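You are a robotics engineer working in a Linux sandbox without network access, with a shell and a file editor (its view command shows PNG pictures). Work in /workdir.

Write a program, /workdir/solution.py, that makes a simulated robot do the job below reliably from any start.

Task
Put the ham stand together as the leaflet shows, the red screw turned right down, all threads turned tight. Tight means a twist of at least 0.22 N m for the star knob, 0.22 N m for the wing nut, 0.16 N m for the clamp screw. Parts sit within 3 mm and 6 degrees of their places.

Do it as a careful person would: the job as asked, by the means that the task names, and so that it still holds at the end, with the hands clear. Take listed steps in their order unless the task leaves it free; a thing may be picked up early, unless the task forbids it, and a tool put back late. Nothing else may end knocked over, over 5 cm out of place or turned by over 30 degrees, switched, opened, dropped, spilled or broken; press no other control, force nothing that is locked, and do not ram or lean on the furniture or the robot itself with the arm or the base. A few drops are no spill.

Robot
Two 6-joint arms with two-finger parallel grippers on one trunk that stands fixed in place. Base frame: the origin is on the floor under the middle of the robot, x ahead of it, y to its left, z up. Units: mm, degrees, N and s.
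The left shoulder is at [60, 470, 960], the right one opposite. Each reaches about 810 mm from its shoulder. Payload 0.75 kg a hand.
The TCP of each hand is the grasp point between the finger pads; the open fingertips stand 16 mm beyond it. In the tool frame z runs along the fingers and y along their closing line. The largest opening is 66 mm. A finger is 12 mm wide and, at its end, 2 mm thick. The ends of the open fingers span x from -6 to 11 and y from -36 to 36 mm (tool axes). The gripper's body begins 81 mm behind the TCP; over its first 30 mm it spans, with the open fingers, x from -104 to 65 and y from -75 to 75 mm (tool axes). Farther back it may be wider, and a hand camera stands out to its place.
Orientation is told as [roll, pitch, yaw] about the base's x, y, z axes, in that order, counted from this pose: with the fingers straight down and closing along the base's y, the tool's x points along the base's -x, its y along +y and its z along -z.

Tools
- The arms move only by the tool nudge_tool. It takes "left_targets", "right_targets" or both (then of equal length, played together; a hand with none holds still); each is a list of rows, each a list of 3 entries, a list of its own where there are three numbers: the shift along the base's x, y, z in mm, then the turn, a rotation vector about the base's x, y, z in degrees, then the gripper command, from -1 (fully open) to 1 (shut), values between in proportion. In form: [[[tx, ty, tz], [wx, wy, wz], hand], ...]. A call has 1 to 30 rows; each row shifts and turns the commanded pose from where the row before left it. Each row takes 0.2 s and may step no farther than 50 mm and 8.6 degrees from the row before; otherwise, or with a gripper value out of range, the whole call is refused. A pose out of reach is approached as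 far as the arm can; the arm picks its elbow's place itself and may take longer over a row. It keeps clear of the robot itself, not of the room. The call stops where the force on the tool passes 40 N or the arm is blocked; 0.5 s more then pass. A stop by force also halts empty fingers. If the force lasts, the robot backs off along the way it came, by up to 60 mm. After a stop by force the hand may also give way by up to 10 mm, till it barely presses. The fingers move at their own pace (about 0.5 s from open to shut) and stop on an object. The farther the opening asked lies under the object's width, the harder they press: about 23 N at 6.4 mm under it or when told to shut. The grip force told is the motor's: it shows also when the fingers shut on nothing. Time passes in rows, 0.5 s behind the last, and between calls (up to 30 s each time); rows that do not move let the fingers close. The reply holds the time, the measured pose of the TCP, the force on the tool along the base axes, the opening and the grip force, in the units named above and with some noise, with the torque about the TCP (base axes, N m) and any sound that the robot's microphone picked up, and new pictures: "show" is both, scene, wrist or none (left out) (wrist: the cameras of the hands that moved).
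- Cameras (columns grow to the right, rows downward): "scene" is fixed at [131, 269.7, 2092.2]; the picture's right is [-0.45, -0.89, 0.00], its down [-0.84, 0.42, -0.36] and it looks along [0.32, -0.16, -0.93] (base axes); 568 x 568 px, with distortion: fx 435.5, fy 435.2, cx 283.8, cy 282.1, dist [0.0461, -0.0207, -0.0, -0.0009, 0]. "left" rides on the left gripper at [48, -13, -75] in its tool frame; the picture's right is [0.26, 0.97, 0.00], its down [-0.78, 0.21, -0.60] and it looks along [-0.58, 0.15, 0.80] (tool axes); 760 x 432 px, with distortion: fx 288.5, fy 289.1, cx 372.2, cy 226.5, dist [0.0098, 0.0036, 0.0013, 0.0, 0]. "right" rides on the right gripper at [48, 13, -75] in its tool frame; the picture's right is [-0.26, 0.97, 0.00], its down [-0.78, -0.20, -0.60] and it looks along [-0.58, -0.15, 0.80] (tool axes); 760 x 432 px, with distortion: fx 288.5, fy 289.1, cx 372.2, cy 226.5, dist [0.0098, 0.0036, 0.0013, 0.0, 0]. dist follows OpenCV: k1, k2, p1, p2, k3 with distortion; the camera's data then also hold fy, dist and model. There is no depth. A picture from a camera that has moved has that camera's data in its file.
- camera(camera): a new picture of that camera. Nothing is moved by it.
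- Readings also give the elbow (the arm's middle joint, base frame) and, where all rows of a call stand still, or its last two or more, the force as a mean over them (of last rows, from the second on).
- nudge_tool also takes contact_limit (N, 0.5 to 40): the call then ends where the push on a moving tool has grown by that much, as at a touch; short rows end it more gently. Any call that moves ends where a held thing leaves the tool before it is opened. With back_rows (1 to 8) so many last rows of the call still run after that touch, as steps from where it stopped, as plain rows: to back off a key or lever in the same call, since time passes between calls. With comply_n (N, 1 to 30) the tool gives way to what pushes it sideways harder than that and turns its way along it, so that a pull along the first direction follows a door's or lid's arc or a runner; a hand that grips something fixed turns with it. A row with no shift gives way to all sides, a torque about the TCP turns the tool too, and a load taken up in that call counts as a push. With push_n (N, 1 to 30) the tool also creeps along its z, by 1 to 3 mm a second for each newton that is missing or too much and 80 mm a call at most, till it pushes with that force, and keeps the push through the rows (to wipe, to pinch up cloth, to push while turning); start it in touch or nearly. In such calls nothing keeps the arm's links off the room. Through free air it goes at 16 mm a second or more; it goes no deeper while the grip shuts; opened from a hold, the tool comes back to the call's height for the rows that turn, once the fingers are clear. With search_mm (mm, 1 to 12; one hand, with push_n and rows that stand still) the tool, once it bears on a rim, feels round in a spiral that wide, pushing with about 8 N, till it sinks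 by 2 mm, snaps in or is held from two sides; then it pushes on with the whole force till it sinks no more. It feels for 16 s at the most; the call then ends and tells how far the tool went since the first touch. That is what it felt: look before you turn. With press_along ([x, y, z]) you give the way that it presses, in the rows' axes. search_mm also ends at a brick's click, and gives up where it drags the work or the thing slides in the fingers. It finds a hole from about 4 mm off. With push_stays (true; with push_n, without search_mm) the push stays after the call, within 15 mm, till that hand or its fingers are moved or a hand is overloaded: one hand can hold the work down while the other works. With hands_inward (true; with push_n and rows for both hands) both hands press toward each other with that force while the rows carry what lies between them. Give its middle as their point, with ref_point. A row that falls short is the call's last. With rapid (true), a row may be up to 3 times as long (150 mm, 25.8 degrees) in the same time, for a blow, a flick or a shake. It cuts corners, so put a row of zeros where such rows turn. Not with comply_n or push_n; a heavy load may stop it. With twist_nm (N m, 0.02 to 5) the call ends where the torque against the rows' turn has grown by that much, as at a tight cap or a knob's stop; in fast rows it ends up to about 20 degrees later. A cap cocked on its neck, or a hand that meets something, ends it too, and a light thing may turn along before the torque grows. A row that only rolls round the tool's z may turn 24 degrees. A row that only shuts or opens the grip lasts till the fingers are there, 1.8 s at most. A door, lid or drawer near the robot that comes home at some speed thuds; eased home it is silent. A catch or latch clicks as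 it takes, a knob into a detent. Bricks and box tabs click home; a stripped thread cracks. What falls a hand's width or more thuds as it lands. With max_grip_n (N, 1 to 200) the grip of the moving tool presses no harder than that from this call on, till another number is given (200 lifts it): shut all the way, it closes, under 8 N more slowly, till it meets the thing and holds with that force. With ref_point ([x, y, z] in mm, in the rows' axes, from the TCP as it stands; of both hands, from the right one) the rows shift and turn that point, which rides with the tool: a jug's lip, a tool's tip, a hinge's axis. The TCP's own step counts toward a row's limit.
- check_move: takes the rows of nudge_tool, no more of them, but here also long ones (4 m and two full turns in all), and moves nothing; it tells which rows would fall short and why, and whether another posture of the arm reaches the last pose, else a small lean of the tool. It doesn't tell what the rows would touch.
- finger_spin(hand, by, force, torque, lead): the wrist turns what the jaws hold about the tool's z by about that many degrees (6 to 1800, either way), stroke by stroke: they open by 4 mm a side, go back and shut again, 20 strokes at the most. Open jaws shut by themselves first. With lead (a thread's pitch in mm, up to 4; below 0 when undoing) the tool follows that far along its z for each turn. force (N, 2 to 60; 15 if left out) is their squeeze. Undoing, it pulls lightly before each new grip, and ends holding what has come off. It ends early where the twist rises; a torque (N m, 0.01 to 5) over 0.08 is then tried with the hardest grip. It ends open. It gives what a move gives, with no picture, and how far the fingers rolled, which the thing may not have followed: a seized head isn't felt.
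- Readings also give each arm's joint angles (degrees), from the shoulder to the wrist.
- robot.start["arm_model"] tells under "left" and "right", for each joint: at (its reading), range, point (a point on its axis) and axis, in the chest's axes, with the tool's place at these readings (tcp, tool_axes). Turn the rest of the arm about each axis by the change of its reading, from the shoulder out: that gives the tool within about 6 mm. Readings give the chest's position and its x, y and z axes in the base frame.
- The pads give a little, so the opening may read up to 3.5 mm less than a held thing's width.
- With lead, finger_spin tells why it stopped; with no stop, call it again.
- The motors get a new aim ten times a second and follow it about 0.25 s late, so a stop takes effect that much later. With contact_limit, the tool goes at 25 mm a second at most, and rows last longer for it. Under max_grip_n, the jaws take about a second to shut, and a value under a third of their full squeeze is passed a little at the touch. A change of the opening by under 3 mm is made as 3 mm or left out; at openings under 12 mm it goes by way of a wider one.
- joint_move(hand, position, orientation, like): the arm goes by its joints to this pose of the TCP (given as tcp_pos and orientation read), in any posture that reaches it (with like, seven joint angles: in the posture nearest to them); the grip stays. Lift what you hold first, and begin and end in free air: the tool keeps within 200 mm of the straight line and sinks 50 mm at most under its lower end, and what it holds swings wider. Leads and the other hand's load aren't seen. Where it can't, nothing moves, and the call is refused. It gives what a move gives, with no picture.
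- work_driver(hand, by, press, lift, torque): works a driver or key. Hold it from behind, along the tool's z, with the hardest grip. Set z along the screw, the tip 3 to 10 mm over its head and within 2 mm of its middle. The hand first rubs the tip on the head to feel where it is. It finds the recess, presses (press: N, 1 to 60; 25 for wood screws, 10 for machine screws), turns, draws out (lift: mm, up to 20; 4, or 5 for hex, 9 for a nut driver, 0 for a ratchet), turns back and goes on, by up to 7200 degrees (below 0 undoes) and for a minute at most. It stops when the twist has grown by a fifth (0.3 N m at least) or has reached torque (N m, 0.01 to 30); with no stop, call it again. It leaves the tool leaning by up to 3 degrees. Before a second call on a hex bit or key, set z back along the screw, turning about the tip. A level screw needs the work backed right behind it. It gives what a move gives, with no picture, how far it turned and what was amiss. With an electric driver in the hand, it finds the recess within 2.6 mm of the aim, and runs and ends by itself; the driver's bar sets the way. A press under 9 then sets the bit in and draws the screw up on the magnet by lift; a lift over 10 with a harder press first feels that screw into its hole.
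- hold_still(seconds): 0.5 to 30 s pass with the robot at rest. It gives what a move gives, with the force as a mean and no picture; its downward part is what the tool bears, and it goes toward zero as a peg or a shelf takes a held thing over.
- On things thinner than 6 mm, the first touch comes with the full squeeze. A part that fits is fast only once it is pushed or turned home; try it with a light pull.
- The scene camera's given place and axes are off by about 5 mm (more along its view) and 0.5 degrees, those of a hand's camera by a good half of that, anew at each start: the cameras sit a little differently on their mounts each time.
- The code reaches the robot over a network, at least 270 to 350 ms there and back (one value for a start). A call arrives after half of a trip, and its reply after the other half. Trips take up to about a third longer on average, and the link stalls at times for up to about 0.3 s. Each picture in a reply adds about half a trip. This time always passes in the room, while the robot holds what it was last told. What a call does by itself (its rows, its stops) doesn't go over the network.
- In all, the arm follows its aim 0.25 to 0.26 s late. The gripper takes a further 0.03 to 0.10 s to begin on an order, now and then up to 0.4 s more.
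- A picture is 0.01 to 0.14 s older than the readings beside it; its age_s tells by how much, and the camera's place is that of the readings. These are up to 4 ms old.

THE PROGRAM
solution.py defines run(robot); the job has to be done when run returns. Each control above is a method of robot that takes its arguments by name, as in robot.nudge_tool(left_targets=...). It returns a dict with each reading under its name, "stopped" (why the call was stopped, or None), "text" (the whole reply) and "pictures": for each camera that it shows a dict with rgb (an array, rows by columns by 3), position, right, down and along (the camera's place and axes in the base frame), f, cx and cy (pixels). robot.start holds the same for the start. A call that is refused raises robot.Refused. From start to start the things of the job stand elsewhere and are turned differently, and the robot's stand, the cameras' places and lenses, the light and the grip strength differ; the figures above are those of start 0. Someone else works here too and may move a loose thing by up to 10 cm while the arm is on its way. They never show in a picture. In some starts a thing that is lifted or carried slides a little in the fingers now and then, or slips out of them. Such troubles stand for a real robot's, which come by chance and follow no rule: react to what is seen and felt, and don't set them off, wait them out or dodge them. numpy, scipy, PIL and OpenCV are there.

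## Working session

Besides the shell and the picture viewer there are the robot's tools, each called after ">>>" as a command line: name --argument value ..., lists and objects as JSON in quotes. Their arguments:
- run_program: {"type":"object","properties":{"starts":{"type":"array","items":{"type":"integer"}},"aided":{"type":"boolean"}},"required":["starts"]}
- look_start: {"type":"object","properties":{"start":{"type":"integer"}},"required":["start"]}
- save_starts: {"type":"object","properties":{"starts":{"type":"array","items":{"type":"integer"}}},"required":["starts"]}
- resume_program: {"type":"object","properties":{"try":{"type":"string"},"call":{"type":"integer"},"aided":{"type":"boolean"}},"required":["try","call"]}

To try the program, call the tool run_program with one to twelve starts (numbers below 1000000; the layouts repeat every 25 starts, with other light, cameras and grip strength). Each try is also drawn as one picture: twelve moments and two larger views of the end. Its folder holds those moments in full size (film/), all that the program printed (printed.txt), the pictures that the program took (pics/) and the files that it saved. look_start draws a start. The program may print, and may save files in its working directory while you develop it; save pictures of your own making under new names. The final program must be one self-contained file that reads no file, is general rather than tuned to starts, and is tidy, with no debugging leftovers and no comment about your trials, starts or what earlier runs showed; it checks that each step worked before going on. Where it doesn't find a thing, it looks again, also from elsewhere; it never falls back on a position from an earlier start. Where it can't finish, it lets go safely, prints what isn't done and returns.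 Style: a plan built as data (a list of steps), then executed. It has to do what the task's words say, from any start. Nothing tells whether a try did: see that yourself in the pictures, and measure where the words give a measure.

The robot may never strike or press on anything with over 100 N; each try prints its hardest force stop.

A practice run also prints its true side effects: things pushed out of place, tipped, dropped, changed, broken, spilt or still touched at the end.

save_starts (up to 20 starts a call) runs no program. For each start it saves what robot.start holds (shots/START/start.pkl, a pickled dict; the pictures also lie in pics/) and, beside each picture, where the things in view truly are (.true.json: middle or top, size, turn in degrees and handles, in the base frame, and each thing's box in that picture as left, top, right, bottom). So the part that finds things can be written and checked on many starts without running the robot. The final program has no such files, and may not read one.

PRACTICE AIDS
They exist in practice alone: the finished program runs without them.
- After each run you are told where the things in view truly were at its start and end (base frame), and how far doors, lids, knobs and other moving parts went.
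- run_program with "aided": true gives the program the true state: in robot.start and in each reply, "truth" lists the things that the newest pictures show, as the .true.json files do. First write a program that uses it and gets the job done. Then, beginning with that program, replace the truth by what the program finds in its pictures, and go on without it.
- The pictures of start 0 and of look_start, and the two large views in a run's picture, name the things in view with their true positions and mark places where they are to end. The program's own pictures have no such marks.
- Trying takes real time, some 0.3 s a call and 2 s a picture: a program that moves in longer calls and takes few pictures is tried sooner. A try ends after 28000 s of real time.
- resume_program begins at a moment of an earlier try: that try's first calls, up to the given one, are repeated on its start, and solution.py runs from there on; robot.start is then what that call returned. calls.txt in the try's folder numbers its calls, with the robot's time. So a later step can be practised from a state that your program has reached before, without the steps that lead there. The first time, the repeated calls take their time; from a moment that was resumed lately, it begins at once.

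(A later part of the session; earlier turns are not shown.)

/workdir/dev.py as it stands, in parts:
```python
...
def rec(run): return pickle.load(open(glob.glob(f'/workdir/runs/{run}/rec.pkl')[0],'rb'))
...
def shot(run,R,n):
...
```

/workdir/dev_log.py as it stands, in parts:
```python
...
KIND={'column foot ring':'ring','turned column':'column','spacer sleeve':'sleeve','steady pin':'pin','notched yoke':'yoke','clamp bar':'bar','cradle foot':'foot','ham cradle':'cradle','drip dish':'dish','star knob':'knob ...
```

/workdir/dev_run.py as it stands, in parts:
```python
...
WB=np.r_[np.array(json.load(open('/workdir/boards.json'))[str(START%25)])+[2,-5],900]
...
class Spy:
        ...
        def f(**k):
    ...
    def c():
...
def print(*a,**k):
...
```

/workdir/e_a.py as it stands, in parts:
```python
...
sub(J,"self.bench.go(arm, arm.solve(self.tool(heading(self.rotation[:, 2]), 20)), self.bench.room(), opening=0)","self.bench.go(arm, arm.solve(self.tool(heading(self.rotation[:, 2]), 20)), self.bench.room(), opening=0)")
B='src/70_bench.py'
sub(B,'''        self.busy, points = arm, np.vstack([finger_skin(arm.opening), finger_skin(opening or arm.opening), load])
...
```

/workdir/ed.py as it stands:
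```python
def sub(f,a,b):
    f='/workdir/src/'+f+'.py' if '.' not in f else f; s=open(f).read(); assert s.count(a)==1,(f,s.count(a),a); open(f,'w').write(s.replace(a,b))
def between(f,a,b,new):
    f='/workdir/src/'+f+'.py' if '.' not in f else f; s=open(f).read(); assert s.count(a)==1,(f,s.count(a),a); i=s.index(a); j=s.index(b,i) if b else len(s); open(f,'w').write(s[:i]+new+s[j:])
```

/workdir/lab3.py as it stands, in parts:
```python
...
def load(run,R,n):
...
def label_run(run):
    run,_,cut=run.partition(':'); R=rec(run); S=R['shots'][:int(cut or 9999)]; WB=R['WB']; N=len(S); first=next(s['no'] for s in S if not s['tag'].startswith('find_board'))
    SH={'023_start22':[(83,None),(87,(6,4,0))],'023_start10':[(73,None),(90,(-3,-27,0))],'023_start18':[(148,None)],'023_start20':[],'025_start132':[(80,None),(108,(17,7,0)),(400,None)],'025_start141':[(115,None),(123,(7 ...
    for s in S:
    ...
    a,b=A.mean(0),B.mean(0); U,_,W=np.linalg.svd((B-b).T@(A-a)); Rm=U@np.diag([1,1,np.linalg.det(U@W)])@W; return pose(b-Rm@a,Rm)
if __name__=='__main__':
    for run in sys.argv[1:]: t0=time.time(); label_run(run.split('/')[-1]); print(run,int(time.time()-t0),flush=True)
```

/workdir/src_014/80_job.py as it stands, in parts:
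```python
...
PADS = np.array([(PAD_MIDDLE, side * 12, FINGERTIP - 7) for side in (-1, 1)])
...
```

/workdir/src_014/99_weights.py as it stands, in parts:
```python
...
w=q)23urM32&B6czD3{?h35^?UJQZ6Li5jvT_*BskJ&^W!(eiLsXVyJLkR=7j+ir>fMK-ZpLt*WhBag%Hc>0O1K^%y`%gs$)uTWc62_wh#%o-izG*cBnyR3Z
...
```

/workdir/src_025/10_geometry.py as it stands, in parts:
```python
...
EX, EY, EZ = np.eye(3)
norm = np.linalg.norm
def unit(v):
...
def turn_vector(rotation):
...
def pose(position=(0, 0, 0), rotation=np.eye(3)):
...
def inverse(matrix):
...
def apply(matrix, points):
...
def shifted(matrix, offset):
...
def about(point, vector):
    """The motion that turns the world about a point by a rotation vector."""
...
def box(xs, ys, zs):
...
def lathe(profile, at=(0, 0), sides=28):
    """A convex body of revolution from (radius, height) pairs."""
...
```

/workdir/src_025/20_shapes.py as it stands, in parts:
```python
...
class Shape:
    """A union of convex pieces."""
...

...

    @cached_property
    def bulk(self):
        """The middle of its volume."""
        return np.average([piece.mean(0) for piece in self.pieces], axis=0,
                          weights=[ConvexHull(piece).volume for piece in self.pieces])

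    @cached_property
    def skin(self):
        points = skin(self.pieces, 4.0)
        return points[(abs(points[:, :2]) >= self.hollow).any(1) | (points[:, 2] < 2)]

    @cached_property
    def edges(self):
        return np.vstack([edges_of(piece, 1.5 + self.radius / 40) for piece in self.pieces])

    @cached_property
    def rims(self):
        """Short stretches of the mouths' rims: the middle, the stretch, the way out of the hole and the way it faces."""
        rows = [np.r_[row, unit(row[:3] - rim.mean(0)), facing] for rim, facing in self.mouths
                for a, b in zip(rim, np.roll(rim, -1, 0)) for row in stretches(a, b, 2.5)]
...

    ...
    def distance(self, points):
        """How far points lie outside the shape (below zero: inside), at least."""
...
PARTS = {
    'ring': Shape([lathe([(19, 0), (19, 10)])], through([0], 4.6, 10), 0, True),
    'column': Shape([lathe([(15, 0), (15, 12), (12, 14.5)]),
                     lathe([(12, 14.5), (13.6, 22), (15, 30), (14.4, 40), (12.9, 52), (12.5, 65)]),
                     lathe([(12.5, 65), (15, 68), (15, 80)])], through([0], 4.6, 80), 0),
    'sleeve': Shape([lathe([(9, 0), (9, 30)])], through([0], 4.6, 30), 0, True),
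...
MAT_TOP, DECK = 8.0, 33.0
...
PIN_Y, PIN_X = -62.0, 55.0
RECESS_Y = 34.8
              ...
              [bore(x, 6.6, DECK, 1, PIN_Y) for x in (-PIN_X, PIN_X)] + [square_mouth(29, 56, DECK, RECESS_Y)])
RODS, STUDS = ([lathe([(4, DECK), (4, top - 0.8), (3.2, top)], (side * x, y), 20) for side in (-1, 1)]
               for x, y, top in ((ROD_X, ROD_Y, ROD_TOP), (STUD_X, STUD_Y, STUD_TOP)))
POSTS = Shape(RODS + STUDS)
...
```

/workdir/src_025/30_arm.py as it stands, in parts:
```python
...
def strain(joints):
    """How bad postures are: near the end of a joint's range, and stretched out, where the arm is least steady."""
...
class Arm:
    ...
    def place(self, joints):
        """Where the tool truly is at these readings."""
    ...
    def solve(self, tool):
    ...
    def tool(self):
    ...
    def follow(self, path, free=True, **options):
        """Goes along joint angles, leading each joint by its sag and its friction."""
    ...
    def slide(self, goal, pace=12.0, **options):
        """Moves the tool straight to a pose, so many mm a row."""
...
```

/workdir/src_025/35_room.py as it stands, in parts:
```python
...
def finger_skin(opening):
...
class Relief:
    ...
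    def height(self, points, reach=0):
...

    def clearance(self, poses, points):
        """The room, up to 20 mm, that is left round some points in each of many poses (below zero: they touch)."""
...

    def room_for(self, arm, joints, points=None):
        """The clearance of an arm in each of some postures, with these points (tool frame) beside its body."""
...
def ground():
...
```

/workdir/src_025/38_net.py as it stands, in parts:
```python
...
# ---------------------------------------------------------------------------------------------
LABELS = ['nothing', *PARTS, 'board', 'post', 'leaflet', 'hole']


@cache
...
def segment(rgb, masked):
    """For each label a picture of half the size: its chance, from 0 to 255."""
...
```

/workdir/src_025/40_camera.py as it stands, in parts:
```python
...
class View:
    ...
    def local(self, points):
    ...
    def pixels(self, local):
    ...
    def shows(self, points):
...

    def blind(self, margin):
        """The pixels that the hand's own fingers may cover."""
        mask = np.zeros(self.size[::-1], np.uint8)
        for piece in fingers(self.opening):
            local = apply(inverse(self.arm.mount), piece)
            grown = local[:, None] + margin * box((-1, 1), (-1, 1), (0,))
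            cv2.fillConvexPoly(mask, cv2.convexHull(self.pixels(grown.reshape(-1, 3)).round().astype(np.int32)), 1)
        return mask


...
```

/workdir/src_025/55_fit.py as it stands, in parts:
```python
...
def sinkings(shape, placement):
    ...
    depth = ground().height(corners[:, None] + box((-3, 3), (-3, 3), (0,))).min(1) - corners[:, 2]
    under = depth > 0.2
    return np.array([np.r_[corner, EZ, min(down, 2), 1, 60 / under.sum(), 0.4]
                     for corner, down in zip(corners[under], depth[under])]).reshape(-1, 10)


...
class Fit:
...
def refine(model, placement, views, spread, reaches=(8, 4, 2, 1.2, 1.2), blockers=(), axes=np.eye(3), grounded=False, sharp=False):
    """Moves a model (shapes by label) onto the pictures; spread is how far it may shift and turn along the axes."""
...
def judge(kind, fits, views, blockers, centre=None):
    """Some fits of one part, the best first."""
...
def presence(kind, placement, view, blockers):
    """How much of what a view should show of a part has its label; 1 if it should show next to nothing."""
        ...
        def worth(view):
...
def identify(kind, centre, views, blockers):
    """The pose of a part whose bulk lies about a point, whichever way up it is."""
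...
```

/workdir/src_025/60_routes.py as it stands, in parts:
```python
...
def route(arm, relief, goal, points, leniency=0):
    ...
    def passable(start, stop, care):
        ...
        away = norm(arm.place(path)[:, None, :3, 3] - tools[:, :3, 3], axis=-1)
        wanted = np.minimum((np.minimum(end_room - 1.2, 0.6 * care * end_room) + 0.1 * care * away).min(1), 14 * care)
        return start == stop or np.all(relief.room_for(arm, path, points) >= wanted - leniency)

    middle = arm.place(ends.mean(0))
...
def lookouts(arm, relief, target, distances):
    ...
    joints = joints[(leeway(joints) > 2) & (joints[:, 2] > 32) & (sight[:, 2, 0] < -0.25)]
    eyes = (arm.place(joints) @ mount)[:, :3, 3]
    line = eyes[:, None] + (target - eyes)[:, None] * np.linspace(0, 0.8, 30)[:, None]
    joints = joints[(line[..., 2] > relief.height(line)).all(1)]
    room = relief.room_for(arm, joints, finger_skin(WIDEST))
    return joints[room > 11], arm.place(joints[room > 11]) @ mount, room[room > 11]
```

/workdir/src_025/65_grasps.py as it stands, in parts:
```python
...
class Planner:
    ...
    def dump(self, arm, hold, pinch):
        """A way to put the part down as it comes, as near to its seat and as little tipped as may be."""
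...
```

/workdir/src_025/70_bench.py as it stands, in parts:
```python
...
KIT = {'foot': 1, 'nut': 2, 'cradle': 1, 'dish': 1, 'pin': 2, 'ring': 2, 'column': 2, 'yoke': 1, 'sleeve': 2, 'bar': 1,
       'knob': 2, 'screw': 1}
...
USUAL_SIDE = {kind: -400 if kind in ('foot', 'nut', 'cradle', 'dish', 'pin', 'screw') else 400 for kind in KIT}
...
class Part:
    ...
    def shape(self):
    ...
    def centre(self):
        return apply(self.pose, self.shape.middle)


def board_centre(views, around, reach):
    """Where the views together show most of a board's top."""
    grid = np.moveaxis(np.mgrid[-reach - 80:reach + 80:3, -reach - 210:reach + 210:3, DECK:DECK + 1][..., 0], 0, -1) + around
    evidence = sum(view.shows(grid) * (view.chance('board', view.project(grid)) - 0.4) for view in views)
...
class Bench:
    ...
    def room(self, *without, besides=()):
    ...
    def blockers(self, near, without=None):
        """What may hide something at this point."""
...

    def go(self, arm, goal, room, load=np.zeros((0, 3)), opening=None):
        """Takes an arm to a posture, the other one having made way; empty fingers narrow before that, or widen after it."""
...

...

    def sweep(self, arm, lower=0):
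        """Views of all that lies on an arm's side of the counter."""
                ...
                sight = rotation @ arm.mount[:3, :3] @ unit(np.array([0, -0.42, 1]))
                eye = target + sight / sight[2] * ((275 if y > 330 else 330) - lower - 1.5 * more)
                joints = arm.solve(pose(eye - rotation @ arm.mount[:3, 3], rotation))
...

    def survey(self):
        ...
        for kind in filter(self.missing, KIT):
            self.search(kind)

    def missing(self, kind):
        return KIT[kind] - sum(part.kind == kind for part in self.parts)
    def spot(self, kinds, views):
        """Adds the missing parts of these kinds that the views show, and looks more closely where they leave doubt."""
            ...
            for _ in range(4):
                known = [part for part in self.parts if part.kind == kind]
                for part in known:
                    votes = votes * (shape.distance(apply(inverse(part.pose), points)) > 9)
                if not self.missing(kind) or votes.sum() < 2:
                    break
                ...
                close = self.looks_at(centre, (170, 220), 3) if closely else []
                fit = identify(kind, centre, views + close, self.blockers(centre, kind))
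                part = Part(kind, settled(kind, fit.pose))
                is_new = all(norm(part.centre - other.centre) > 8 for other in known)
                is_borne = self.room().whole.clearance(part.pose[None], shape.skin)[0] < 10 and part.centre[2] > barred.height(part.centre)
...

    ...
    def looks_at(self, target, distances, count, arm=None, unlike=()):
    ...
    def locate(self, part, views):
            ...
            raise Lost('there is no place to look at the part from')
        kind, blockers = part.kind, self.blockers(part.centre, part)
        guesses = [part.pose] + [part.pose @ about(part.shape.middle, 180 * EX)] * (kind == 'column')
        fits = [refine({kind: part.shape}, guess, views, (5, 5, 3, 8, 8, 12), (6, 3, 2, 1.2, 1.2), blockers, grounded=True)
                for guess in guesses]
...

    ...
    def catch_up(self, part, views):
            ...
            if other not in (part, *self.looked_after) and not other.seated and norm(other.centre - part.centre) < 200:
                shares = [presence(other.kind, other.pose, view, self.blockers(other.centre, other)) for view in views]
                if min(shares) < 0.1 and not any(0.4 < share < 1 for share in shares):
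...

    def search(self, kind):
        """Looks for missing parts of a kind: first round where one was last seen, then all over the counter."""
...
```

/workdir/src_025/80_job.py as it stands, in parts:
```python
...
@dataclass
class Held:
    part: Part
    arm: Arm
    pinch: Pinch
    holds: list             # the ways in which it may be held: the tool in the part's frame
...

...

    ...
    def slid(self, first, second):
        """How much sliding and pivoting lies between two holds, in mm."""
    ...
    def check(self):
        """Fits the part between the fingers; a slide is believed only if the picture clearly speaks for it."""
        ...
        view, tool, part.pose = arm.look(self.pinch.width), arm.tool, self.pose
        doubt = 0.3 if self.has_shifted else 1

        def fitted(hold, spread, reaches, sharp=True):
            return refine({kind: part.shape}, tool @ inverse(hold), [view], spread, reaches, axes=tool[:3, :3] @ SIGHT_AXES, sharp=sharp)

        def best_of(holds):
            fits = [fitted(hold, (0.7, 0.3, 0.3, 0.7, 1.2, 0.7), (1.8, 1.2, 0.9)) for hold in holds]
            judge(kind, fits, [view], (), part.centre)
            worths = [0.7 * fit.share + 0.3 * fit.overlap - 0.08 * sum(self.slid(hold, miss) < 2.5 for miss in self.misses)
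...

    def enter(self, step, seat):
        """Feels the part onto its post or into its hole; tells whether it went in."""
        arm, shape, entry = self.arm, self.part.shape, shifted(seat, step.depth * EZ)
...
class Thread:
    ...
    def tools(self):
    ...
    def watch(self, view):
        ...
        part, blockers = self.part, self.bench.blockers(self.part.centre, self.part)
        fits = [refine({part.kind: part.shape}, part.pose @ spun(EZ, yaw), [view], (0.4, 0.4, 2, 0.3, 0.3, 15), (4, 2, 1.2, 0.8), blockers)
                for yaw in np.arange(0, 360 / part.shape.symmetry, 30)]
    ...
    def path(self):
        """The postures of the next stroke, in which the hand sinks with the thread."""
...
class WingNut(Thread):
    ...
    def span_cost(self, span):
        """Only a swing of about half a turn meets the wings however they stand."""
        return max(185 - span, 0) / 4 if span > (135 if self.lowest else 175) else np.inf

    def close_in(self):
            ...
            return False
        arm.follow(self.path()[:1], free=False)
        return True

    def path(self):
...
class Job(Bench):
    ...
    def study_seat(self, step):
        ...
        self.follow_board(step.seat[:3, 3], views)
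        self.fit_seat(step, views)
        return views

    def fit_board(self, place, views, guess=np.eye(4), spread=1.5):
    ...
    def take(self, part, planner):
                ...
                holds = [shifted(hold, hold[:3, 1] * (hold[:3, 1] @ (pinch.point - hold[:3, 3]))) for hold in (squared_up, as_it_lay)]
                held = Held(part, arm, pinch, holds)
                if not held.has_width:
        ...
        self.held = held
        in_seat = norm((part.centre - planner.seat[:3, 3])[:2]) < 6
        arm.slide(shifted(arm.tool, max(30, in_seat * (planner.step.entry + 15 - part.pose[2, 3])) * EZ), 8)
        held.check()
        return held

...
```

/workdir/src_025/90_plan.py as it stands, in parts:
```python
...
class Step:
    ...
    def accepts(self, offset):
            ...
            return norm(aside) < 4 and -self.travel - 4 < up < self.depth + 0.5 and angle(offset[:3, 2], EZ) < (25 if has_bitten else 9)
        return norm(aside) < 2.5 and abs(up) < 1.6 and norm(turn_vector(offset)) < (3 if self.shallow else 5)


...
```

```bash
cd /workdir; export OPENBLAS_NUM_THREADS=1; python - <<'E'
from ed import *
# a. routes
sub('60_routes',"""        wanted = np.minimum((np.minimum(end_room - 1.2, 0.6 * care * end_room) + 0.1 * care * away).min(1), 14 * care)
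        return start == stop or np.all(relief.room_for(arm, path, points) >= wanted - leniency)
""","""        at_ends = np.minimum(end_room - 1.2, 0.6 * care * end_room)
        freed = at_ends + away - 15     # where an end seems to touch something, that excuses only the first bit of the way
        wanted = np.maximum(at_ends + 0.1 * care * away, np.minimum(freed, 0.1 * care * freed)).min(1)
        return start == stop or np.all(relief.room_for(arm, path, points) >= np.minimum(wanted, 14 * care) - leniency)
""")
sub('80_job',"""        in_seat = norm((part.centre - planner.seat[:3, 3])[:2]) < 6
        arm.slide(shifted(arm.tool, max(30, in_seat * (planner.step.entry + 15 - part.pose[2, 3])) * EZ), 8)
        held.check()
""","""        held.lift(planner)
        held.check()
""")
sub('80_job',"""    def enter(self, step, seat):
""","""    def lift(self, planner):
        \"\"\"Raises the part that has just been taken: straight out of a seat, and aslant if something may hang over it.\"\"\"
        arm, part = self.arm, self.part
        in_seat = norm((part.centre - planner.seat[:3, 3])[:2]) < 6
        ways = max(30, in_seat * (planner.step.entry + 15 - part.pose[2, 3])) * EZ + np.vstack([np.zeros(3), 12 * CIRCLE, 25 * CIRCLE])
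        points = np.vstack([finger_skin(arm.opening), self.load])
        stages = [arm.solve(np.array([shifted(arm.tool, share * way) for way in ways])) for share in (0.3, 0.6, 1)]
        rooms = np.array([planner.room.things.room_for(arm, joints, points) for joints in stages])
        best = np.argmax(np.minimum(rooms, 4).sum(0) - norm(ways, axis=1) / 20 - strain(stages[-1]))
        arm.slide(shifted(arm.tool, ways[0 if in_seat or rooms[:, 0].min() > -1 else best]), 8)

    def enter(self, step, seat):
""")
# c. acceptance
sub('90_plan',"""        return norm(aside) < 2.5 and abs(up) < 1.6 and norm(turn_vector(offset)) < (3 if self.shallow else 5)
""","""        most_aside, most_up, most_turned = (2.5, 1.6, 3) if self.shallow else (4, 2.8, 9)
        return norm(aside) < most_aside and -6 < up < most_up and norm(turn_vector(offset)) < most_turned
""")
sub('20_shapes',"""RODS, STUDS =""","""SOCKETS = Shape([lathe([(6.6, DECK - 17), (6.6, DECK)], (x, PIN_Y)) for x in (-PIN_X, PIN_X)]
                + [box((-29, 29), (RECESS_Y - 56, RECESS_Y + 56), (DECK - 5, DECK))])
RODS, STUDS =""")
sub('55_fit',"    under = depth > 0.2\n","    under = (depth > 0.2) & (SOCKETS.distance(corners) > 4)\n")
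# e. look-alikes
sub('38_net',"""'leaflet', 'hole']
""","""'leaflet', 'hole']
LOOK_ALIKES = [('pin', 'post', 'dish', 'cradle', 'nut', 'sleeve'), ('foot', 'bar', 'knob')]     # bright steel; black plastic
""")
sub('40_camera',"""    @cached_property
    def labels(self):
        return segment(self.rgb, self.covered)
""","""    @cached_property
    def first_labels(self):
        return segment(self.rgb, self.covered)

    @cached_property
    def labels(self):
        return dict(self.first_labels)

    def expect(self, kind, known):
        \"\"\"Counts for a kind what has the label of a look-alike where none of the known shapes of that sort stands.\"\"\"
        total = self.first_labels[kind].astype(int)
        for other in [other for group in LOOK_ALIKES if kind in group for other in group if other != kind]:
            unexplained = self.first_labels[other].copy()
            for piece in [apply(place, piece) for shape, place in known if shape is PARTS.get(other, POSTS) for piece in shape.pieces]:
                if self.local(piece)[:, 2].max() > 10:
                    cv2.fillConvexPoly(unexplained, self.silhouette(self.local(piece), 3.5) // 2, 0)
            total += unexplained
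        self.labels[kind] = np.uint8(np.minimum(total, 255))
""")
sub('40_camera',"""    def blind(self, margin):
""","""    def silhouette(self, local, margin):
        \"\"\"The polygon of pixels round a convex piece in the camera's frame.\"\"\"
        grown = local[:, None] + margin * box((-1, 1), (-1, 1), (0,))
        return cv2.convexHull(self.pixels(grown.reshape(-1, 3)).round().astype(np.int32))

    def blind(self, margin):
""")
sub('40_camera',"""            local = apply(inverse(self.arm.mount), piece)
            grown = local[:, None] + margin * box((-1, 1), (-1, 1), (0,))
            cv2.fillConvexPoly(mask, cv2.convexHull(self.pixels(grown.reshape(-1, 3)).round().astype(np.int32)), 1)
""","""            cv2.fillConvexPoly(mask, self.silhouette(apply(inverse(self.arm.mount), piece), margin), 1)
""")
sub('70_bench',"""    def go(self, arm, goal""","""    def expect(self, kind, views):
        \"\"\"Has the views take for this kind whatever is like it and is not known to be something else.\"\"\"
        known = [(part.shape, part.pose) for part in self.parts] + [(POSTS, self.board)]
        for view in views:
            view.expect(kind, known)

    def go(self, arm, goal""")
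sub('70_bench',"""        kind, blockers = part.kind, self.blockers(part.centre, part)
""","""        kind, blockers = part.kind, self.blockers(part.centre, part)
        self.expect(kind, views)
""")
sub('70_bench',"""                shares = [presence(""","""                self.expect(other.kind, views)
                shares = [presence(""")
sub('80_job',"""        fits = [refine({part.kind: part.shape}, part.pose @ spun""","""        self.bench.expect(part.kind, [view])
        fits = [refine({part.kind: part.shape}, part.pose @ spun""")
sub('80_job',"""            self.fit_seat(step, views)
            seat, blockers""","""            self.fit_seat(step, views)
            self.expect(part.kind, views)
            seat, blockers""")
sub('80_job',"""class Held:
    part: Part
""","""class Held:
    bench: Bench
    part: Part
""")
sub('80_job',"Held(part, arm,","Held(self, part, arm,")
sub('80_job',"""        doubt = 0.3 if self.has_shifted else 1

        def fitted(hold, spread, reaches, sharp=True):
            return refine({kind: part.shape}, tool @ inverse(hold), [view], spread, reaches, axes=tool[:3, :3] @ SIGHT_AXES, sharp=sharp)
""","""        doubt, blockers = 0.3 if self.has_shifted else 1, self.bench.blockers(part.centre, part)
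        self.bench.expect(kind, [view])

        def fitted(hold, spread, reaches, sharp=True):
            return refine({kind: part.shape}, tool @ inverse(hold), [view], spread, reaches, blockers, tool[:3, :3] @ SIGHT_AXES, sharp=sharp)
""")
sub('80_job',"judge(kind, fits, [view], (), part.centre)","judge(kind, fits, [view], blockers, part.centre)")
# f. overlap with known parts
sub('20_shapes',"""    @cached_property
    def edges(self):""","""    @cached_property
    def core(self):
        \"\"\"Points well inside it.\"\"\"
        return np.vstack([piece.mean(0) + share * (piece - piece.mean(0)) for piece in self.pieces for share in (0.2, 0.6)])

    @cached_property
    def edges(self):""")
sub('70_bench',"""        return apply(self.pose, self.shape.middle)
""","""        return apply(self.pose, self.shape.middle)

    def is_inside(self, other):
        inside = other.shape.distance(apply(inverse(other.pose) @ self.pose, self.shape.core)) < 0
        return inside.mean() > 0.3 and not any(other.shape.hollow)
""")
sub('70_bench',"""                known = [part for part in self.parts if part.kind == kind]
                for part in known:
                    votes = votes * (shape.distance(apply(inverse(part.pose), points)) > 9)
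""","""                for part in self.parts:
                    votes = votes * (part.kind != kind or shape.distance(apply(inverse(part.pose), points)) > 9)
""")
sub('70_bench',"is_new = all(norm(part.centre - other.centre) > 8 for other in known)","is_new = not any(part.is_inside(other) for other in self.parts)")
sub('70_bench',"""                fit = identify(kind, centre, views + close, self.blockers(centre, kind))
""","""                self.expect(kind, close * (len(kinds) == 1))
                fit = identify(kind, centre, views + close, self.blockers(centre, kind))
""")
# b. search
between('70_bench',"    def search(self, kind):",None,'''    def search(self, kind, views=()):
        """Looks for missing parts of a kind, each time where they are likeliest to have escaped the views so far."""
        relief, cells = self.room().whole, np.mgrid[-122:200:32, -640:641:32, :1].reshape(3, -1).T.astype(float)
        cells[:, 2] = ground().height(cells) + 6
        cells = cells[relief.height(cells) < cells[:, 2] + 25]
        away = norm(cells[:, None] - cells, axis=-1)
        if kind in self.last_seen:
            odds = (1 + np.sum((cells - self.last_seen.pop(kind))[:, :2] ** 2, 1) / 110 ** 2) ** -1.5
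        else:
            odds = 1.0 + 4 * (cells[:, 1] * USUAL_SIDE[kind] > 0)
        fresh, views = views, []
        for _ in range(25):
            for view in fresh:
                eye = view.pose[:3, 3]
                in_sight = view.shows(cells) & relief.lets_see(eye, cells)
                odds *= 1 - 0.55 * in_sight * np.minimum(230 / norm(cells - eye, axis=1), 1) ** 2
            best = np.argmax(np.exp(-(away / 60) ** 2) @ odds ** 2)
            odds[away[best] < 50] *= 0.6
            fresh = self.looks_at(cells[best], (190, 240, 290), 2, unlike=[view.pose[:3, 3] for view in views])
            views = views[-2:] + fresh
            self.expect(kind, views)
            self.spot([kind], views)
            if not self.missing(kind):
                return
''')
sub('70_bench',"""            self.search(kind)

    def missing""","""            self.search(kind, views)

    def missing""")
sub('70_bench',"def sweep(self, arm, lower=0):","def sweep(self, arm):")
sub('70_bench',"(275 if y > 330 else 330) - lower - 1.5 * more","(275 if y > 330 else 330) - 1.5 * more")
sub('35_room',"""    def clearance(self, poses, points):""","""    def lets_see(self, eyes, targets):
        \"\"\"Whether nothing stands in the lines of sight, short of their last stretch.\"\"\"
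        eyes, targets = eyes[..., None, :], targets[..., None, :]
        line = eyes + (targets - eyes) * np.linspace(0, 0.8, 30)[:, None]
        return (line[..., 2] > self.height(line)).all(-1)

    def clearance(self, poses, points):""")
sub('60_routes',"""    eyes = (arm.place(joints) @ mount)[:, :3, 3]
    line = eyes[:, None] + (target - eyes)[:, None] * np.linspace(0, 0.8, 30)[:, None]
    joints = joints[(line[..., 2] > relief.height(line)).all(1)]
""","""    joints = joints[relief.lets_see((arm.place(joints) @ mount)[:, :3, 3], target)]
""")
# h. nuts
sub('80_job',"""        arm.follow(self.path()[:1], free=False)
        return True
""","""        arm.follow(self.path()[:1], free=False)
        return arm.tool[2, 3] < self.tools[self.at, 2, 3] + 4
""")
sub('80_job',"""        return max(185 - span, 0) / 4 if span > (135 if self.lowest else 175) else np.inf
""","""        return max(185 - span, 0) / 4 + 30 * (span < (140 if self.lowest else 175)) if span > 110 else np.inf
""")
E
cat lab25.log; cat tthr.py | cut -c1-260; grep -n "no room" -B12 runs/025_start132/log.txt | head -40 | cut -c1-200
```

```text
from lay import *
for l in (range(25) if sys.argv[1]=='all' else eval('[%s]'%sys.argv[1])):
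    out=[]; t=time.time()
    for k,hs in ((1,[7.5]),(2,[7.5]),(15,[6.5]),(16,[6.5]),(17,[7.5])):
        if len(sys.argv)>2 and str(k) not in sys.argv[2].split(','): continue
        b=bench_at(l,k+1); st=PLAN[k]; st.part.pose=st.seat; T=(WingNut if k<3 else Thread)(b,st)
        try:
            s=''
            while T.height>0:
                T.plan(); tl=angle(T.holds[:,:3,2],-EZ); sl=abs(90-angle(T.holds[:,:3,1],EZ))
                s+=' %s t%.0f-%.0f s%.0f/%.0f/%.0f e%.0f:%d(%.0f)>%d'%(T.arm.side[0],tl.min(),tl.max(),sl[0],sl.max(),sl[-1],T.arm.solve(T.tools)[:,2].min(),SWING*(len(T.holds)-1),T.room().risk(T.arm,T.level(T.lowest)@T.holds,T.opening).max(),T.lowest); T.heig
            out.append(s)
        except Trouble as e: out.append('NONE')
    print(l,LAY[l]['W'][:2].astype(int),' |'.join(out),'%.0fs'%(time.time()-t),flush=True)
56-[273 612]   confirm v86 True 0.66/0.82 (0.1 -0.2 -2.0|0 1 -36) truth+4.7-0.8+0.7 tilt 0/0
57-[274 614] CHECKPOINT next [1] cpu 68 mem 365
58-[274 614]   turning right tilt [45. 41. 39. 37. 35.] slant [-28. -10.  10.  12.  18.] elbow [34. 40. 42. 50. 45.] span 142.50 h 5.5 to 1.0
59-[278 624]   blocked 0 [ 1.3 -0.8 14.6]
60-[280 626]   thread v87 z 5.5->5.5 yaw -36->-37 0.73/0.81 truth+4.7-0.8+0.6 tilt 0/0
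61-[287 644]   rush 0 to 143 False open 0.00 M -0.02 F [-2.3 -1.8 -0.6] [0.1 0.8 2.4] [ 6.9 -8.7  9.9] stopped ht hand): the held
62-[288 645]   lean 0 143 to 143 M 2 open 0.00 0.00 F [-2.5 -0.8 -1.5] [ 6.8 -8.8  9.9]
63-[293 653]    ! far wing nut: the stand has slid
64-[304 673]    ! board checked from afar (-5.0 -1.9 0.8|-0 0 -0)
65-[304 673]   board [-0.8 -0.3  0. ]  yaw 0.27
66-[304 673]   confirm v93 True 0.53/0.70 (-0.5 0.3 -1.6|2 1 167) truth+10.1+2.2+0.4 tilt 0/0
67-[305 675] CHECKPOINT next [1] cpu 71 mem 365
68:[305 675]    ! far wing nut: there is no room to turn it
--
86-[366 814]   thread v102 z 3.5->3.2 yaw -85->-80 0.41/0.65 truth+9.7+2.1-0.6 tilt 0/0
87-[369 828]   rush 0 to 141 True open 16.80 M 0.15 F [ 0.9 -0.6  6.2] [0.5 1.1 1.8] [-0.9 -3.2  3.3]  
88-[371 831]   thread v103 z 2.7->3.0 yaw 138->145 0.48/0.75 truth+10.7+3.1-0.4 tilt 0/0
89-[378 842]   rush 13 to 44 True open 16.60 M 0.04 F [6.2 3.8 5.3] [ 0.4 -1.   2. ] [ 1.7 -3.5 -0. ]  
90-[380 848]   thread v104 z 2.8->2.5 yaw 101->102 0.47/0.71 truth+10.7+3.1+0.2 tilt 0/0
91-[383 861]   rush 0 to 143 False open 0.00 M 0.00 F [-7.5 -5.9 -2.6] [1.6 2.4 1.6] [ 3.7 -4.4 11.5] stopped ht hand): the held
92-[384 862]   lean 0 143 to 143 M 3 open 0.00 0.00 F [-6.9 -4.8 -1.3] [ 3.7 -4.5 11.8]
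93-[389 870]    ! far wing nut: the stand has slid
94-[400 889]    ! board checked from afar (-6.9 -4.5 -0.5|0 -0 -1)
95-[400 889]   board [-0.2 -0.4  0.1]  yaw 0.01
96-[400 889]   confirm v110 True 0.56/0.80 (-0.4 -0.4 -4.9|2 -0 -46) truth+18.2+7.4-0.4 tilt 0/0
97-[401 892] CHECKPOINT next [1] cpu 77 mem 365
98:[401 892]    ! far wing nut: there is no room to turn it
99-[405 901]   board [-0.3  0.3 -0. ]  yaw 0.06
100-[405 901]   confirm v112 True 0.48/0.68 (0.7 -0.4 -5.4|-0 -0 -41) truth+18.2+6.7+0.1 tilt 0/0
101-[406 903] CHECKPOINT next [1] cpu 79 mem 365
102:[406 903]    ! far wing nut: there is no room to turn it
103-[410 912]   board [-0.3  0.1 -0.1]  yaw -0.01
104-[410 912]   confirm v114 True 0.47/0.71 (0.2 -0.2 -5.6|1 -0 -43) truth+18.3+6.9+0.4 tilt 0/0
105-[411 914] CHECKPOINT next [1] cpu 81 mem 365
106:[411 914]    ! far wing nut: there is no room to turn it
107-[415 923]   board [-0.1 -0.  -0.1]  yaw 0.07
108-[419 930]   board [-0.2 -0.3 -0.1]  yaw 0.06
109-[419 930]   confirm v118 True 0.46/0.73 (0.2 0.5 -5.3|5 -1 -46) truth+18.1+7.3+0.2 tilt 0/0
110-[420 932] CHECKPOINT next [1] cpu 84 mem 365
111:[420 932]    ! far wing nut: there is no room to turn it
```

```bash
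cd /workdir; export OPENBLAS_NUM_THREADS=1; cat > th.py <<'E'
# candidates of Held.check on recorded views -> cand.pkl
from dev import *
cv2.setNumThreads(1); out=[]
def mk(s):
    b=Bench.__new__(Bench); b.parts=[Part(k,T,se) for k,T,se,i in s['parts']]; b.board=s['board']; b.scenery=s['scenery']; b.shunned=[]; return b
if __name__=='__main__':
  for run,cut in (('025_start147',999),('025_start140',999),('025_start138',999),('025_start146',999),('025_start141',118),('025_start132',400)):
    R=rec(run)
    for s in R['shots'][:cut]:
        if not s['tag'].startswith('check') or not s['held']: continue
        i,hold,pinch=s['held']; b=mk(s); part=b.parts[[p[3] for p in s['parts']].index(i)]; kind=part.kind
        if s['opening']<pinch['width']-7 or s['opening']<.7: continue
        v=shot(run,R,s['no']); tool=v.tool; part.pose=tool@inverse(hold); WB=R['WB']+((17,7,0) if run[-3:]=='132' and s['no']>106 else 0)
        C=[np.array(t['centre'])-WB for t in s['truth'] if KIND.get(t['name'])==kind]
        if not C: continue
        c=min(C,key=lambda c:norm(c-part.centre)); e0=norm(c-part.centre)
        if e0>45 or e0<2.5 and s['no']%3: continue
        bl=b.blockers(part.centre,part); b.expect(kind,[v])
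        fitted=lambda h,sp,re,sharp=True:refine({kind:part.shape},tool@inverse(h),[v],sp,re,bl,tool[:3,:3]@SIGHT_AXES,sharp=sharp)
        down=unit(-tool[2,:3]*(1,0,1))
        sl=[hold@pose(-x) for x in (0*down,4*EX,-4*EX,5*down,11*down,19*down,-8*down,-20*down)]+[hold@about(PADS.mean(0),a*d*EY) for d in (8,18,32,55) for a in (-1,1)]
        sl=[hold]+[inverse(fitted(x,(4,.5,2,1.5,8,1.5),re,sh).pose)@tool for x in sl for re,sh in (((4,2.5,1.5),True),((8,5,3,2),False))]
        fits=[fitted(h,(.7,.3,.3,.7,1.2,.7),(1.8,1.2,.9)) for h in sl]; judge(kind,fits,[v],bl,part.centre)
        out.append(dict(run=run,no=s['no'],kind=kind,e0=e0,rows=np.array([(f.share,f.overlap,Held.slid(None,h,hold),norm(apply(f.pose,part.shape.middle)-c)) for f,h in zip(fits,sl)])))
    pickle.dump(out,open('cand.pkl','wb')); print(run,len(out),flush=True)
E
time python th.py; cat lab25.log; cat > q.py <<'E'
import pickle,numpy as np
O=pickle.load(open('cand.pkl','rb'))
def ev(name,f,verb=0):
    E=[]
    for o in O:
        s,ov,sl,e=o['rows'].T; w=f(s,ov)-(.1*(sl>.1)+.007*sl); k=w.argmax(); E.append(e[k])
        if verb and (e[k]>3.5 or o['e0']>4): print(o['run'][-3:],o['no'],o['kind'],'e0 %.1f'%o['e0'],'own',o['rows'][0].round(2),'chosen',o['rows'][k].round(2),'best',o['rows'][e.argmin()].round(2))
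    E=np.array(E); print(name,len(E),'mean %.2f'%E.mean(),'>3.5:',(E>3.5).sum(),'>6:',(E>6).sum())
ev('old',lambda s,o:.7*s+.3*o)
for a in (.4,.6,.8,1): ev('cube %s'%a,lambda s,o:.7*s+a*o**3); ev('sq %s'%a,lambda s,o:.7*s+a*o**2)
ev('v',lambda s,o:.7*s+.6*o**3,1)
E
python q.py
```

```text
025_start147 31
025_start140 48
025_start138 57
025_start146 69
025_start141 71
025_start132 88
025_start147 43
old 88 mean 4.43 >3.5: 36 >6: 19
cube 0.4 88 mean 3.77 >3.5: 33 >6: 14
sq 0.4 88 mean 3.93 >3.5: 34 >6: 15
cube 0.6 88 mean 3.40 >3.5: 29 >6: 11
sq 0.6 88 mean 3.39 >3.5: 29 >6: 11
cube 0.8 88 mean 3.08 >3.5: 27 >6: 8
sq 0.8 88 mean 3.04 >3.5: 26 >6: 8
cube 1 88 mean 3.00 >3.5: 26 >6: 8
sq 1 88 mean 3.07 >3.5: 27 >6: 8
147 130 cradle e0 6.5 own [0.51 0.52 0.   6.75] chosen [0.75 0.51 9.11 7.19] best [0.62 0.53 2.19 4.72]
147 131 cradle e0 4.6 own [0.7  0.71 0.   4.61] chosen [0.7  0.71 0.   4.61] best [0.57 0.72 4.58 1.69]
147 132 cradle e0 4.4 own [0.67 0.69 0.   4.4 ] chosen [0.67 0.69 0.   4.4 ] best [0.72 0.7  2.53 2.89]
147 133 cradle e0 4.3 own [0.66 0.59 0.   4.41] chosen [0.66 0.59 0.   4.41] best [0.45 0.57 3.16 3.19]
147 134 cradle e0 4.7 own [0.69 0.77 0.   4.47] chosen [0.69 0.77 0.   4.47] best [0.69 0.76 3.63 2.38]
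147 143 dish e0 6.1 own [0.62 0.84 0.   5.47] chosen [0.62 0.84 0.   5.47] best [0.52 0.84 4.49 3.67]
147 147 dish e0 2.7 own [0.5  0.95 0.   2.71] chosen [0.77 0.91 2.16 3.93] best [0.76 0.91 7.02 2.24]
147 148 dish e0 4.5 own [0.72 0.93 0.   4.2 ] chosen [0.72 0.93 0.   4.2 ] best [0.65 0.95 5.28 2.79]
147 149 dish e0 4.8 own [0.76 0.93 0.   4.46] chosen [0.76 0.93 0.   4.46] best [ 0.72  0.86 25.59  3.02]
147 156 pin e0 4.9 own [0.54 0.63 0.   4.98] chosen [0.54 0.63 0.   4.98] best [0.47 0.51 7.8  3.91]
147 157 pin e0 3.7 own [0.62 0.5  0.   3.96] chosen [0.62 0.5  0.   3.96] best [0.52 0.57 7.03 1.79]
147 158 pin e0 4.1 own [0.48 0.59 0.   3.92] chosen [0.48 0.59 0.   3.92] best [0.58 0.58 5.28 0.81]
147 165 pin e0 14.9 own [ 0.37  0.61  0.   15.01] chosen [0.54 0.75 8.71 6.86] best [ 0.56  0.73 16.22  2.47]
147 166 pin e0 16.1 own [ 0.56  0.63  0.   15.95] chosen [ 0.66  0.86 16.14  3.04] best [ 0.66  0.86 16.14  3.04]
147 167 pin e0 14.7 own [ 0.54  0.65  0.   14.66] chosen [ 0.68  0.83 15.82  3.21] best [ 0.57  0.8  21.27  3.  ]
147 168 pin e0 15.2 own [ 0.57  0.63  0.   15.29] chosen [ 0.71  0.85 15.6   2.85] best [ 0.69  0.84 15.48  2.5 ]
147 169 pin e0 15.5 own [ 0.54  0.64  0.   15.31] chosen [ 0.7   0.86 16.26  5.53] best [ 0.57  0.81 20.09  2.63]
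147 170 pin e0 4.6 own [0.59 0.87 0.   4.5 ] chosen [0.59 0.87 0.   4.5 ] best [0.57 0.86 3.84 1.87]
147 171 pin e0 7.3 own [0.49 0.81 0.   6.8 ] chosen [0.64 0.84 2.88 4.4 ] best [0.6  0.83 6.   2.35]
147 211 pin e0 16.7 own [ 0.33  0.69  0.   16.62] chosen [ 0.63  0.8   8.27 16.36] best [ 0.65  0.83 26.86 11.24]
147 213 pin e0 4.3 own [0.61 0.69 0.   4.15] chosen [0.61 0.69 0.   4.15] best [0.72 0.72 3.89 1.64]
140 471 cradle e0 4.8 own [0.27 0.78 0.   4.03] chosen [0.73 0.78 6.37 2.  ] best [0.67 0.79 5.69 1.33]
140 526 pin e0 14.3 own [ 0.56  0.54  0.   14.  ] chosen [ 0.66  0.82 18.53  2.44] best [ 0.58  0.8  19.78  1.5 ]
140 527 pin e0 14.6 own [ 0.56  0.52  0.   14.14] chosen [ 0.7   0.78 19.    2.57] best [ 0.54  0.69 21.62  0.64]
140 528 pin e0 14.7 own [ 0.39  0.57  0.   15.13] chosen [ 0.67  0.71 15.77  3.33] best [ 0.61  0.71 23.92  1.24]
140 529 pin e0 8.5 own [0.56 0.59 0.   8.41] chosen [ 0.68  0.72 10.7   0.27] best [ 0.68  0.72 10.7   0.27]
140 530 pin e0 6.4 own [0.56 0.5  0.   6.79] chosen [0.56 0.5  0.   6.79] best [0.72 0.57 7.95 1.42]
140 533 pin e0 3.7 own [0.49 0.69 0.   3.51] chosen [0.49 0.69 0.   3.51] best [0.57 0.71 5.44 1.05]
146 119 dish e0 4.2 own [0.69 0.92 0.   2.88] chosen [0.69 0.92 0.   2.88] best [0.77 0.92 3.02 2.08]
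132 356 cradle e0 9.9 own [0.5  0.72 0.   9.61] chosen [0.5  0.72 0.   9.61] best [0.43 0.48 7.38 5.3 ]
132 357 cradle e0 7.9 own [0.57 0.64 0.   7.24] chosen [0.57 0.64 0.   7.24] best [0.46 0.65 7.24 4.46]
132 360 cradle e0 5.2 own [0.76 0.18 0.   5.22] chosen [0.76 0.18 0.   5.22] best [0.74 0.11 9.89 2.39]
132 369 dish e0 11.7 own [ 0.31  0.64  0.   11.59] chosen [ 0.68  0.78  4.7  10.25] best [ 0.5   0.74  5.86 10.1 ]
132 382 pin e0 5.9 own [0.55 0.79 0.   6.12] chosen [0.55 0.79 0.   6.12] best [0.41 0.64 9.11 3.95]
132 385 pin e0 14.5 own [ 0.63  0.68  0.   14.45] chosen [ 0.63  0.68  0.   14.45] best [ 0.67  0.79 15.84  1.34]
132 388 pin e0 14.4 own [ 0.66  0.66  0.   14.42] chosen [ 0.66  0.66  0.   14.42] best [ 0.61  0.82 17.78  0.99]
132 391 pin e0 14.3 own [ 0.66  0.66  0.   14.21] chosen [ 0.66  0.66  0.   14.21] best [ 0.72  0.82 15.02  1.39]
132 392 pin e0 5.7 own [0.75 0.87 0.   5.59] chosen [0.75 0.87 0.   5.59] best [0.75 0.87 2.88 5.23]
v 88 mean 3.40 >3.5: 29 >6: 11
real	0m53.024s
user	0m45.378s
sys	0m1.466s
```

```bash
cd /workdir; export OPENBLAS_NUM_THREADS=1; cat > q.py <<'E'
import pickle,numpy as np,collections
O=pickle.load(open('cand.pkl','rb')); print(collections.Counter(o['kind'] for o in O))
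for o in O:
    s,ov,sl,e=o['rows'].T; p=.1*(sl>.1)+.007*sl; k=(.7*s+.85*ov**2-p).argmax(); j=(.7*s+.3*ov-p).argmax()
    if k!=j or k and o['e0']<3.5: print(o['run'][-3:],o['no'],o['kind'],'own',o['rows'][0].round(2),'old',o['rows'][j].round(2) if j else '-','new',o['rows'][k].round(2) if k else '-')
E
python q.py; cat lab25.log
```

```text
Counter({'pin': 42, 'dish': 15, 'cradle': 14, 'nut': 11, 'foot': 6})
147 105 nut own [0.53 0.76 0.   1.47] old - new [0.66 0.79 2.03 1.13]
147 130 cradle own [0.51 0.52 0.   6.75] old [0.75 0.51 9.11 7.19] new -
147 147 dish own [0.5  0.95 0.   2.71] old [0.77 0.91 2.16 3.93] new [0.77 0.91 2.16 3.93]
147 165 pin own [ 0.37  0.61  0.   15.01] old - new [0.54 0.75 8.71 6.86]
147 166 pin own [ 0.56  0.63  0.   15.95] old - new [ 0.66  0.86 16.14  3.04]
147 167 pin own [ 0.54  0.65  0.   14.66] old - new [ 0.68  0.83 15.82  3.21]
147 168 pin own [ 0.57  0.63  0.   15.29] old - new [ 0.71  0.85 15.6   2.85]
147 169 pin own [ 0.54  0.64  0.   15.31] old - new [ 0.7   0.86 16.26  5.53]
147 171 pin own [0.49 0.81 0.   6.8 ] old - new [0.64 0.84 2.88 4.4 ]
147 211 pin own [ 0.33  0.69  0.   16.62] old [ 0.65  0.78  8.11 17.57] new [ 0.63  0.8   8.27 16.36]
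147 214 pin own [0.64 0.76 0.   3.57] old - new [0.78 0.82 7.59 2.66]
140 493 pin own [0.48 0.76 0.   3.17] old [0.67 0.76 3.48 0.88] new [0.67 0.76 3.48 0.88]
140 526 pin own [ 0.56  0.54  0.   14.  ] old - new [ 0.66  0.82 18.53  2.44]
140 527 pin own [ 0.56  0.52  0.   14.14] old - new [ 0.7   0.78 19.    2.57]
140 529 pin own [0.56 0.59 0.   8.41] old - new [ 0.68  0.72 10.7   0.27]
140 530 pin own [0.56 0.5  0.   6.79] old - new [0.72 0.57 7.95 1.42]
138 218 pin own [0.4  0.8  0.   3.58] old [0.62 0.88 6.49 1.68] new [0.62 0.88 6.49 1.68]
132 388 pin own [ 0.66  0.66  0.   14.42] old - new [ 0.75  0.8  15.48  1.76]
132 391 pin own [ 0.66  0.66  0.   14.21] old - new [ 0.72  0.82 15.02  1.39]
025_start147 43
```

```bash
cd /workdir; export OPENBLAS_NUM_THREADS=1; python - <<'E'
from ed import *
between('80_job',"        def best_of(holds):","        if arm.opening < 0.7","""        def worth(option):
            fit, hold = option
            unlikely = min(0.1 * (slid > 0.1) + 0.007 * slid + 0.02 * age for age, slid in enumerate(self.slid(hold, old) for old in self.holds))
            return 0.7 * fit.share + 0.85 * fit.overlap ** 2 - doubt * unlikely - 0.08 * sum(self.slid(hold, miss) < 2.5 for miss in self.misses)

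        down = unit(-tool[2, :3] * (1, 0, 1))
        slides = [self.hold @ pose(-shift) for shift in (4 * EX, -4 * EX, *np.outer((0, 5, 10, 15, 21, -8, -16), down))]
        slides += [self.hold @ about(PADS.mean(0), side * degrees * EY) for degrees in (8, 18, 32, 55) for side in (-1, 1)]
        holds = self.holds + [inverse(fitted(slide, (4, 0.5, 2, 1.5, 8, 1.5), reaches, sharp).pose) @ tool
                              for slide in slides for reaches, sharp in (((4, 2.5, 1.5), True), ((8, 5, 3, 2), False))]
        fits = [fitted(hold, (0.7, 0.3, 0.3, 0.7, 1.2, 0.7), (1.8, 1.2, 0.9)) for hold in holds]
        judge(kind, fits, [view], blockers, part.centre)
        fit, hold = max(zip(fits, holds), key=worth)
""")
E
cat > ts.py <<'E'
from th import *
import itertools
for run in sys.argv[1:]:
    R=rec('025_start'+run); S=R['shots']
    for key,g in itertools.groupby(S,key=lambda s:(s['tag'][:30],len(s['parts']))):
        g=list(g); s=g[0]
        if not key[0].startswith('look_at<looks_at<search') or s['step'] is None: continue
        b=mk(s); b.looks_at=lambda *a,**k:[]; WB=R['WB']+((17,7,0) if run=='132' and s['no']>106 else 0)
        for kind in [k for k in KIT if b.missing(k)]:
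            C=[(np.array(t['centre'])-WB).round().tolist() for x in g for t in x['truth'] if KIND.get(t['name'])==kind]; V=[shot('025_start'+run,R,x['no']) for x in g]; res=[]
            for ex in (0,1):
                b=mk(s); b.looks_at=lambda *a,**k:[]; n=len(b.parts)
                if ex: b.expect(kind,V)
                else: b.expect=lambda *a:None
                b.spot([kind],V); res.append([p.centre.round().tolist() for p in b.parts[n:]])
            print(run,g[0]['no'],len(g),kind,'truth',sorted(set(map(tuple,C))),'old',res[0],'new',res[1],flush=True)
E
time python ts.py 140 132 147; cat lab25.log
```

```text
140 464 4 nut truth [(-121.0, -426.0, 7.0), (44.0, -144.0, 51.0)] old [] new []
140 464 4 cradle truth [(104.0, -491.0, 36.0)] old [[102.0, -491.0, 36.0]] new [[102.0, -491.0, 36.0]]
140 464 4 knob truth [(-89.0, 593.0, 16.0), (46.0, 575.0, 13.0)] old [] new []
140 506 4 nut truth [(44.0, -144.0, 51.0)] old [] new []
140 506 4 pin truth [(55.0, -61.0, 47.0), (70.0, -270.0, 46.0)] old [] new [[55.0, -62.0, 43.0]]
140 506 4 knob truth [(-89.0, 593.0, 16.0), (46.0, 575.0, 13.0)] old [] new []
140 516 4 nut truth [(44.0, -144.0, 51.0)] old [] new []
140 516 4 pin truth [(55.0, -61.0, 47.0), (70.0, -270.0, 46.0)] old [[54.0, -61.0, 43.0]] new [[55.0, -61.0, 41.0]]
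140 516 4 knob truth [(-89.0, 593.0, 16.0), (46.0, 575.0, 13.0)] old [] new []
140 537 4 nut truth [(44.0, -144.0, 51.0)] old [[39.0, -137.0, 55.0]] new []
140 537 4 pin truth [(2.0, -54.0, 39.0), (70.0, -270.0, 46.0)] old [] new [[3.0, -54.0, 39.0]]
140 537 4 knob truth [(-89.0, 593.0, 16.0), (46.0, 575.0, 13.0)] old [] new []
140 600 4 nut truth [(-121.0, -426.0, 7.0), (44.0, -144.0, 51.0)] old [[39.0, -135.0, 55.0]] new []
140 600 4 pin truth [(-52.0, -92.0, 39.0), (2.0, -52.0, 39.0)] old [] new [[2.0, -53.0, 38.0]]
140 600 4 knob truth [(-89.0, 593.0, 16.0), (46.0, 575.0, 13.0)] old [] new []
140 727 4 nut truth [(-121.0, -426.0, 7.0), (44.0, -144.0, 51.0)] old [[-116.0, -388.0, 22.0]] new []
140 727 4 pin truth [(-52.0, -92.0, 39.0), (2.0, -52.0, 39.0)] old [] new []
140 727 4 knob truth [(-89.0, 593.0, 16.0), (46.0, 575.0, 13.0)] old [] new []
132 50 4 nut truth [(-63.0, -321.0, 16.0)] old [] new []
132 232 4 nut truth [(45.0, -145.0, 53.0)] old [] new []
132 247 4 nut truth [(45.0, -145.0, 53.0)] old [] new []
132 396 4 nut truth [(45.0, -145.0, 53.0)] old [] new []
132 396 4 pin truth [(-71.0, -272.0, 14.0), (73.0, -270.0, 46.0)] old [[62.0, -270.0, 53.0]] new [[-75.0, -267.0, 13.0]]
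132 411 4 nut truth [(45.0, -145.0, 53.0)] old [] new [[-72.0, -252.0, 18.0]]
132 411 4 pin truth [(-71.0, -272.0, 14.0), (23.0, -85.0, 39.0)] old [] new [[-86.0, -259.0, 23.0]]
132 507 4 nut truth [(45.0, -145.0, 53.0)] old [] new [[131.0, -440.0, 9.0]]
132 507 4 pin truth [(-71.0, -272.0, 14.0), (23.0, -85.0, 39.0)] old [[-72.0, -264.0, 14.0]] new [[-76.0, -269.0, 14.0]]
147 54 4 nut truth [(-106.0, -223.0, 16.0)] old [[-76.0, -391.0, 18.0]] new [[-75.0, -390.0, 18.0]]
147 176 4 pin truth [(1.0, -55.0, 39.0), (58.0, -60.0, 47.0)] old [] new [[1.0, -57.0, 39.0]]
147 198 4 pin truth [(1.0, -55.0, 39.0), (58.0, -60.0, 47.0)] old [[34.0, -70.0, 70.0]] new [[-0.0, -56.0, 39.0]]
025_start147 43
025_start140 121
025_start132 77
025_start138 48
025_start146 41
025_start141 73
real	4m26.693s
user	4m6.593s
sys	0m1.897s
```

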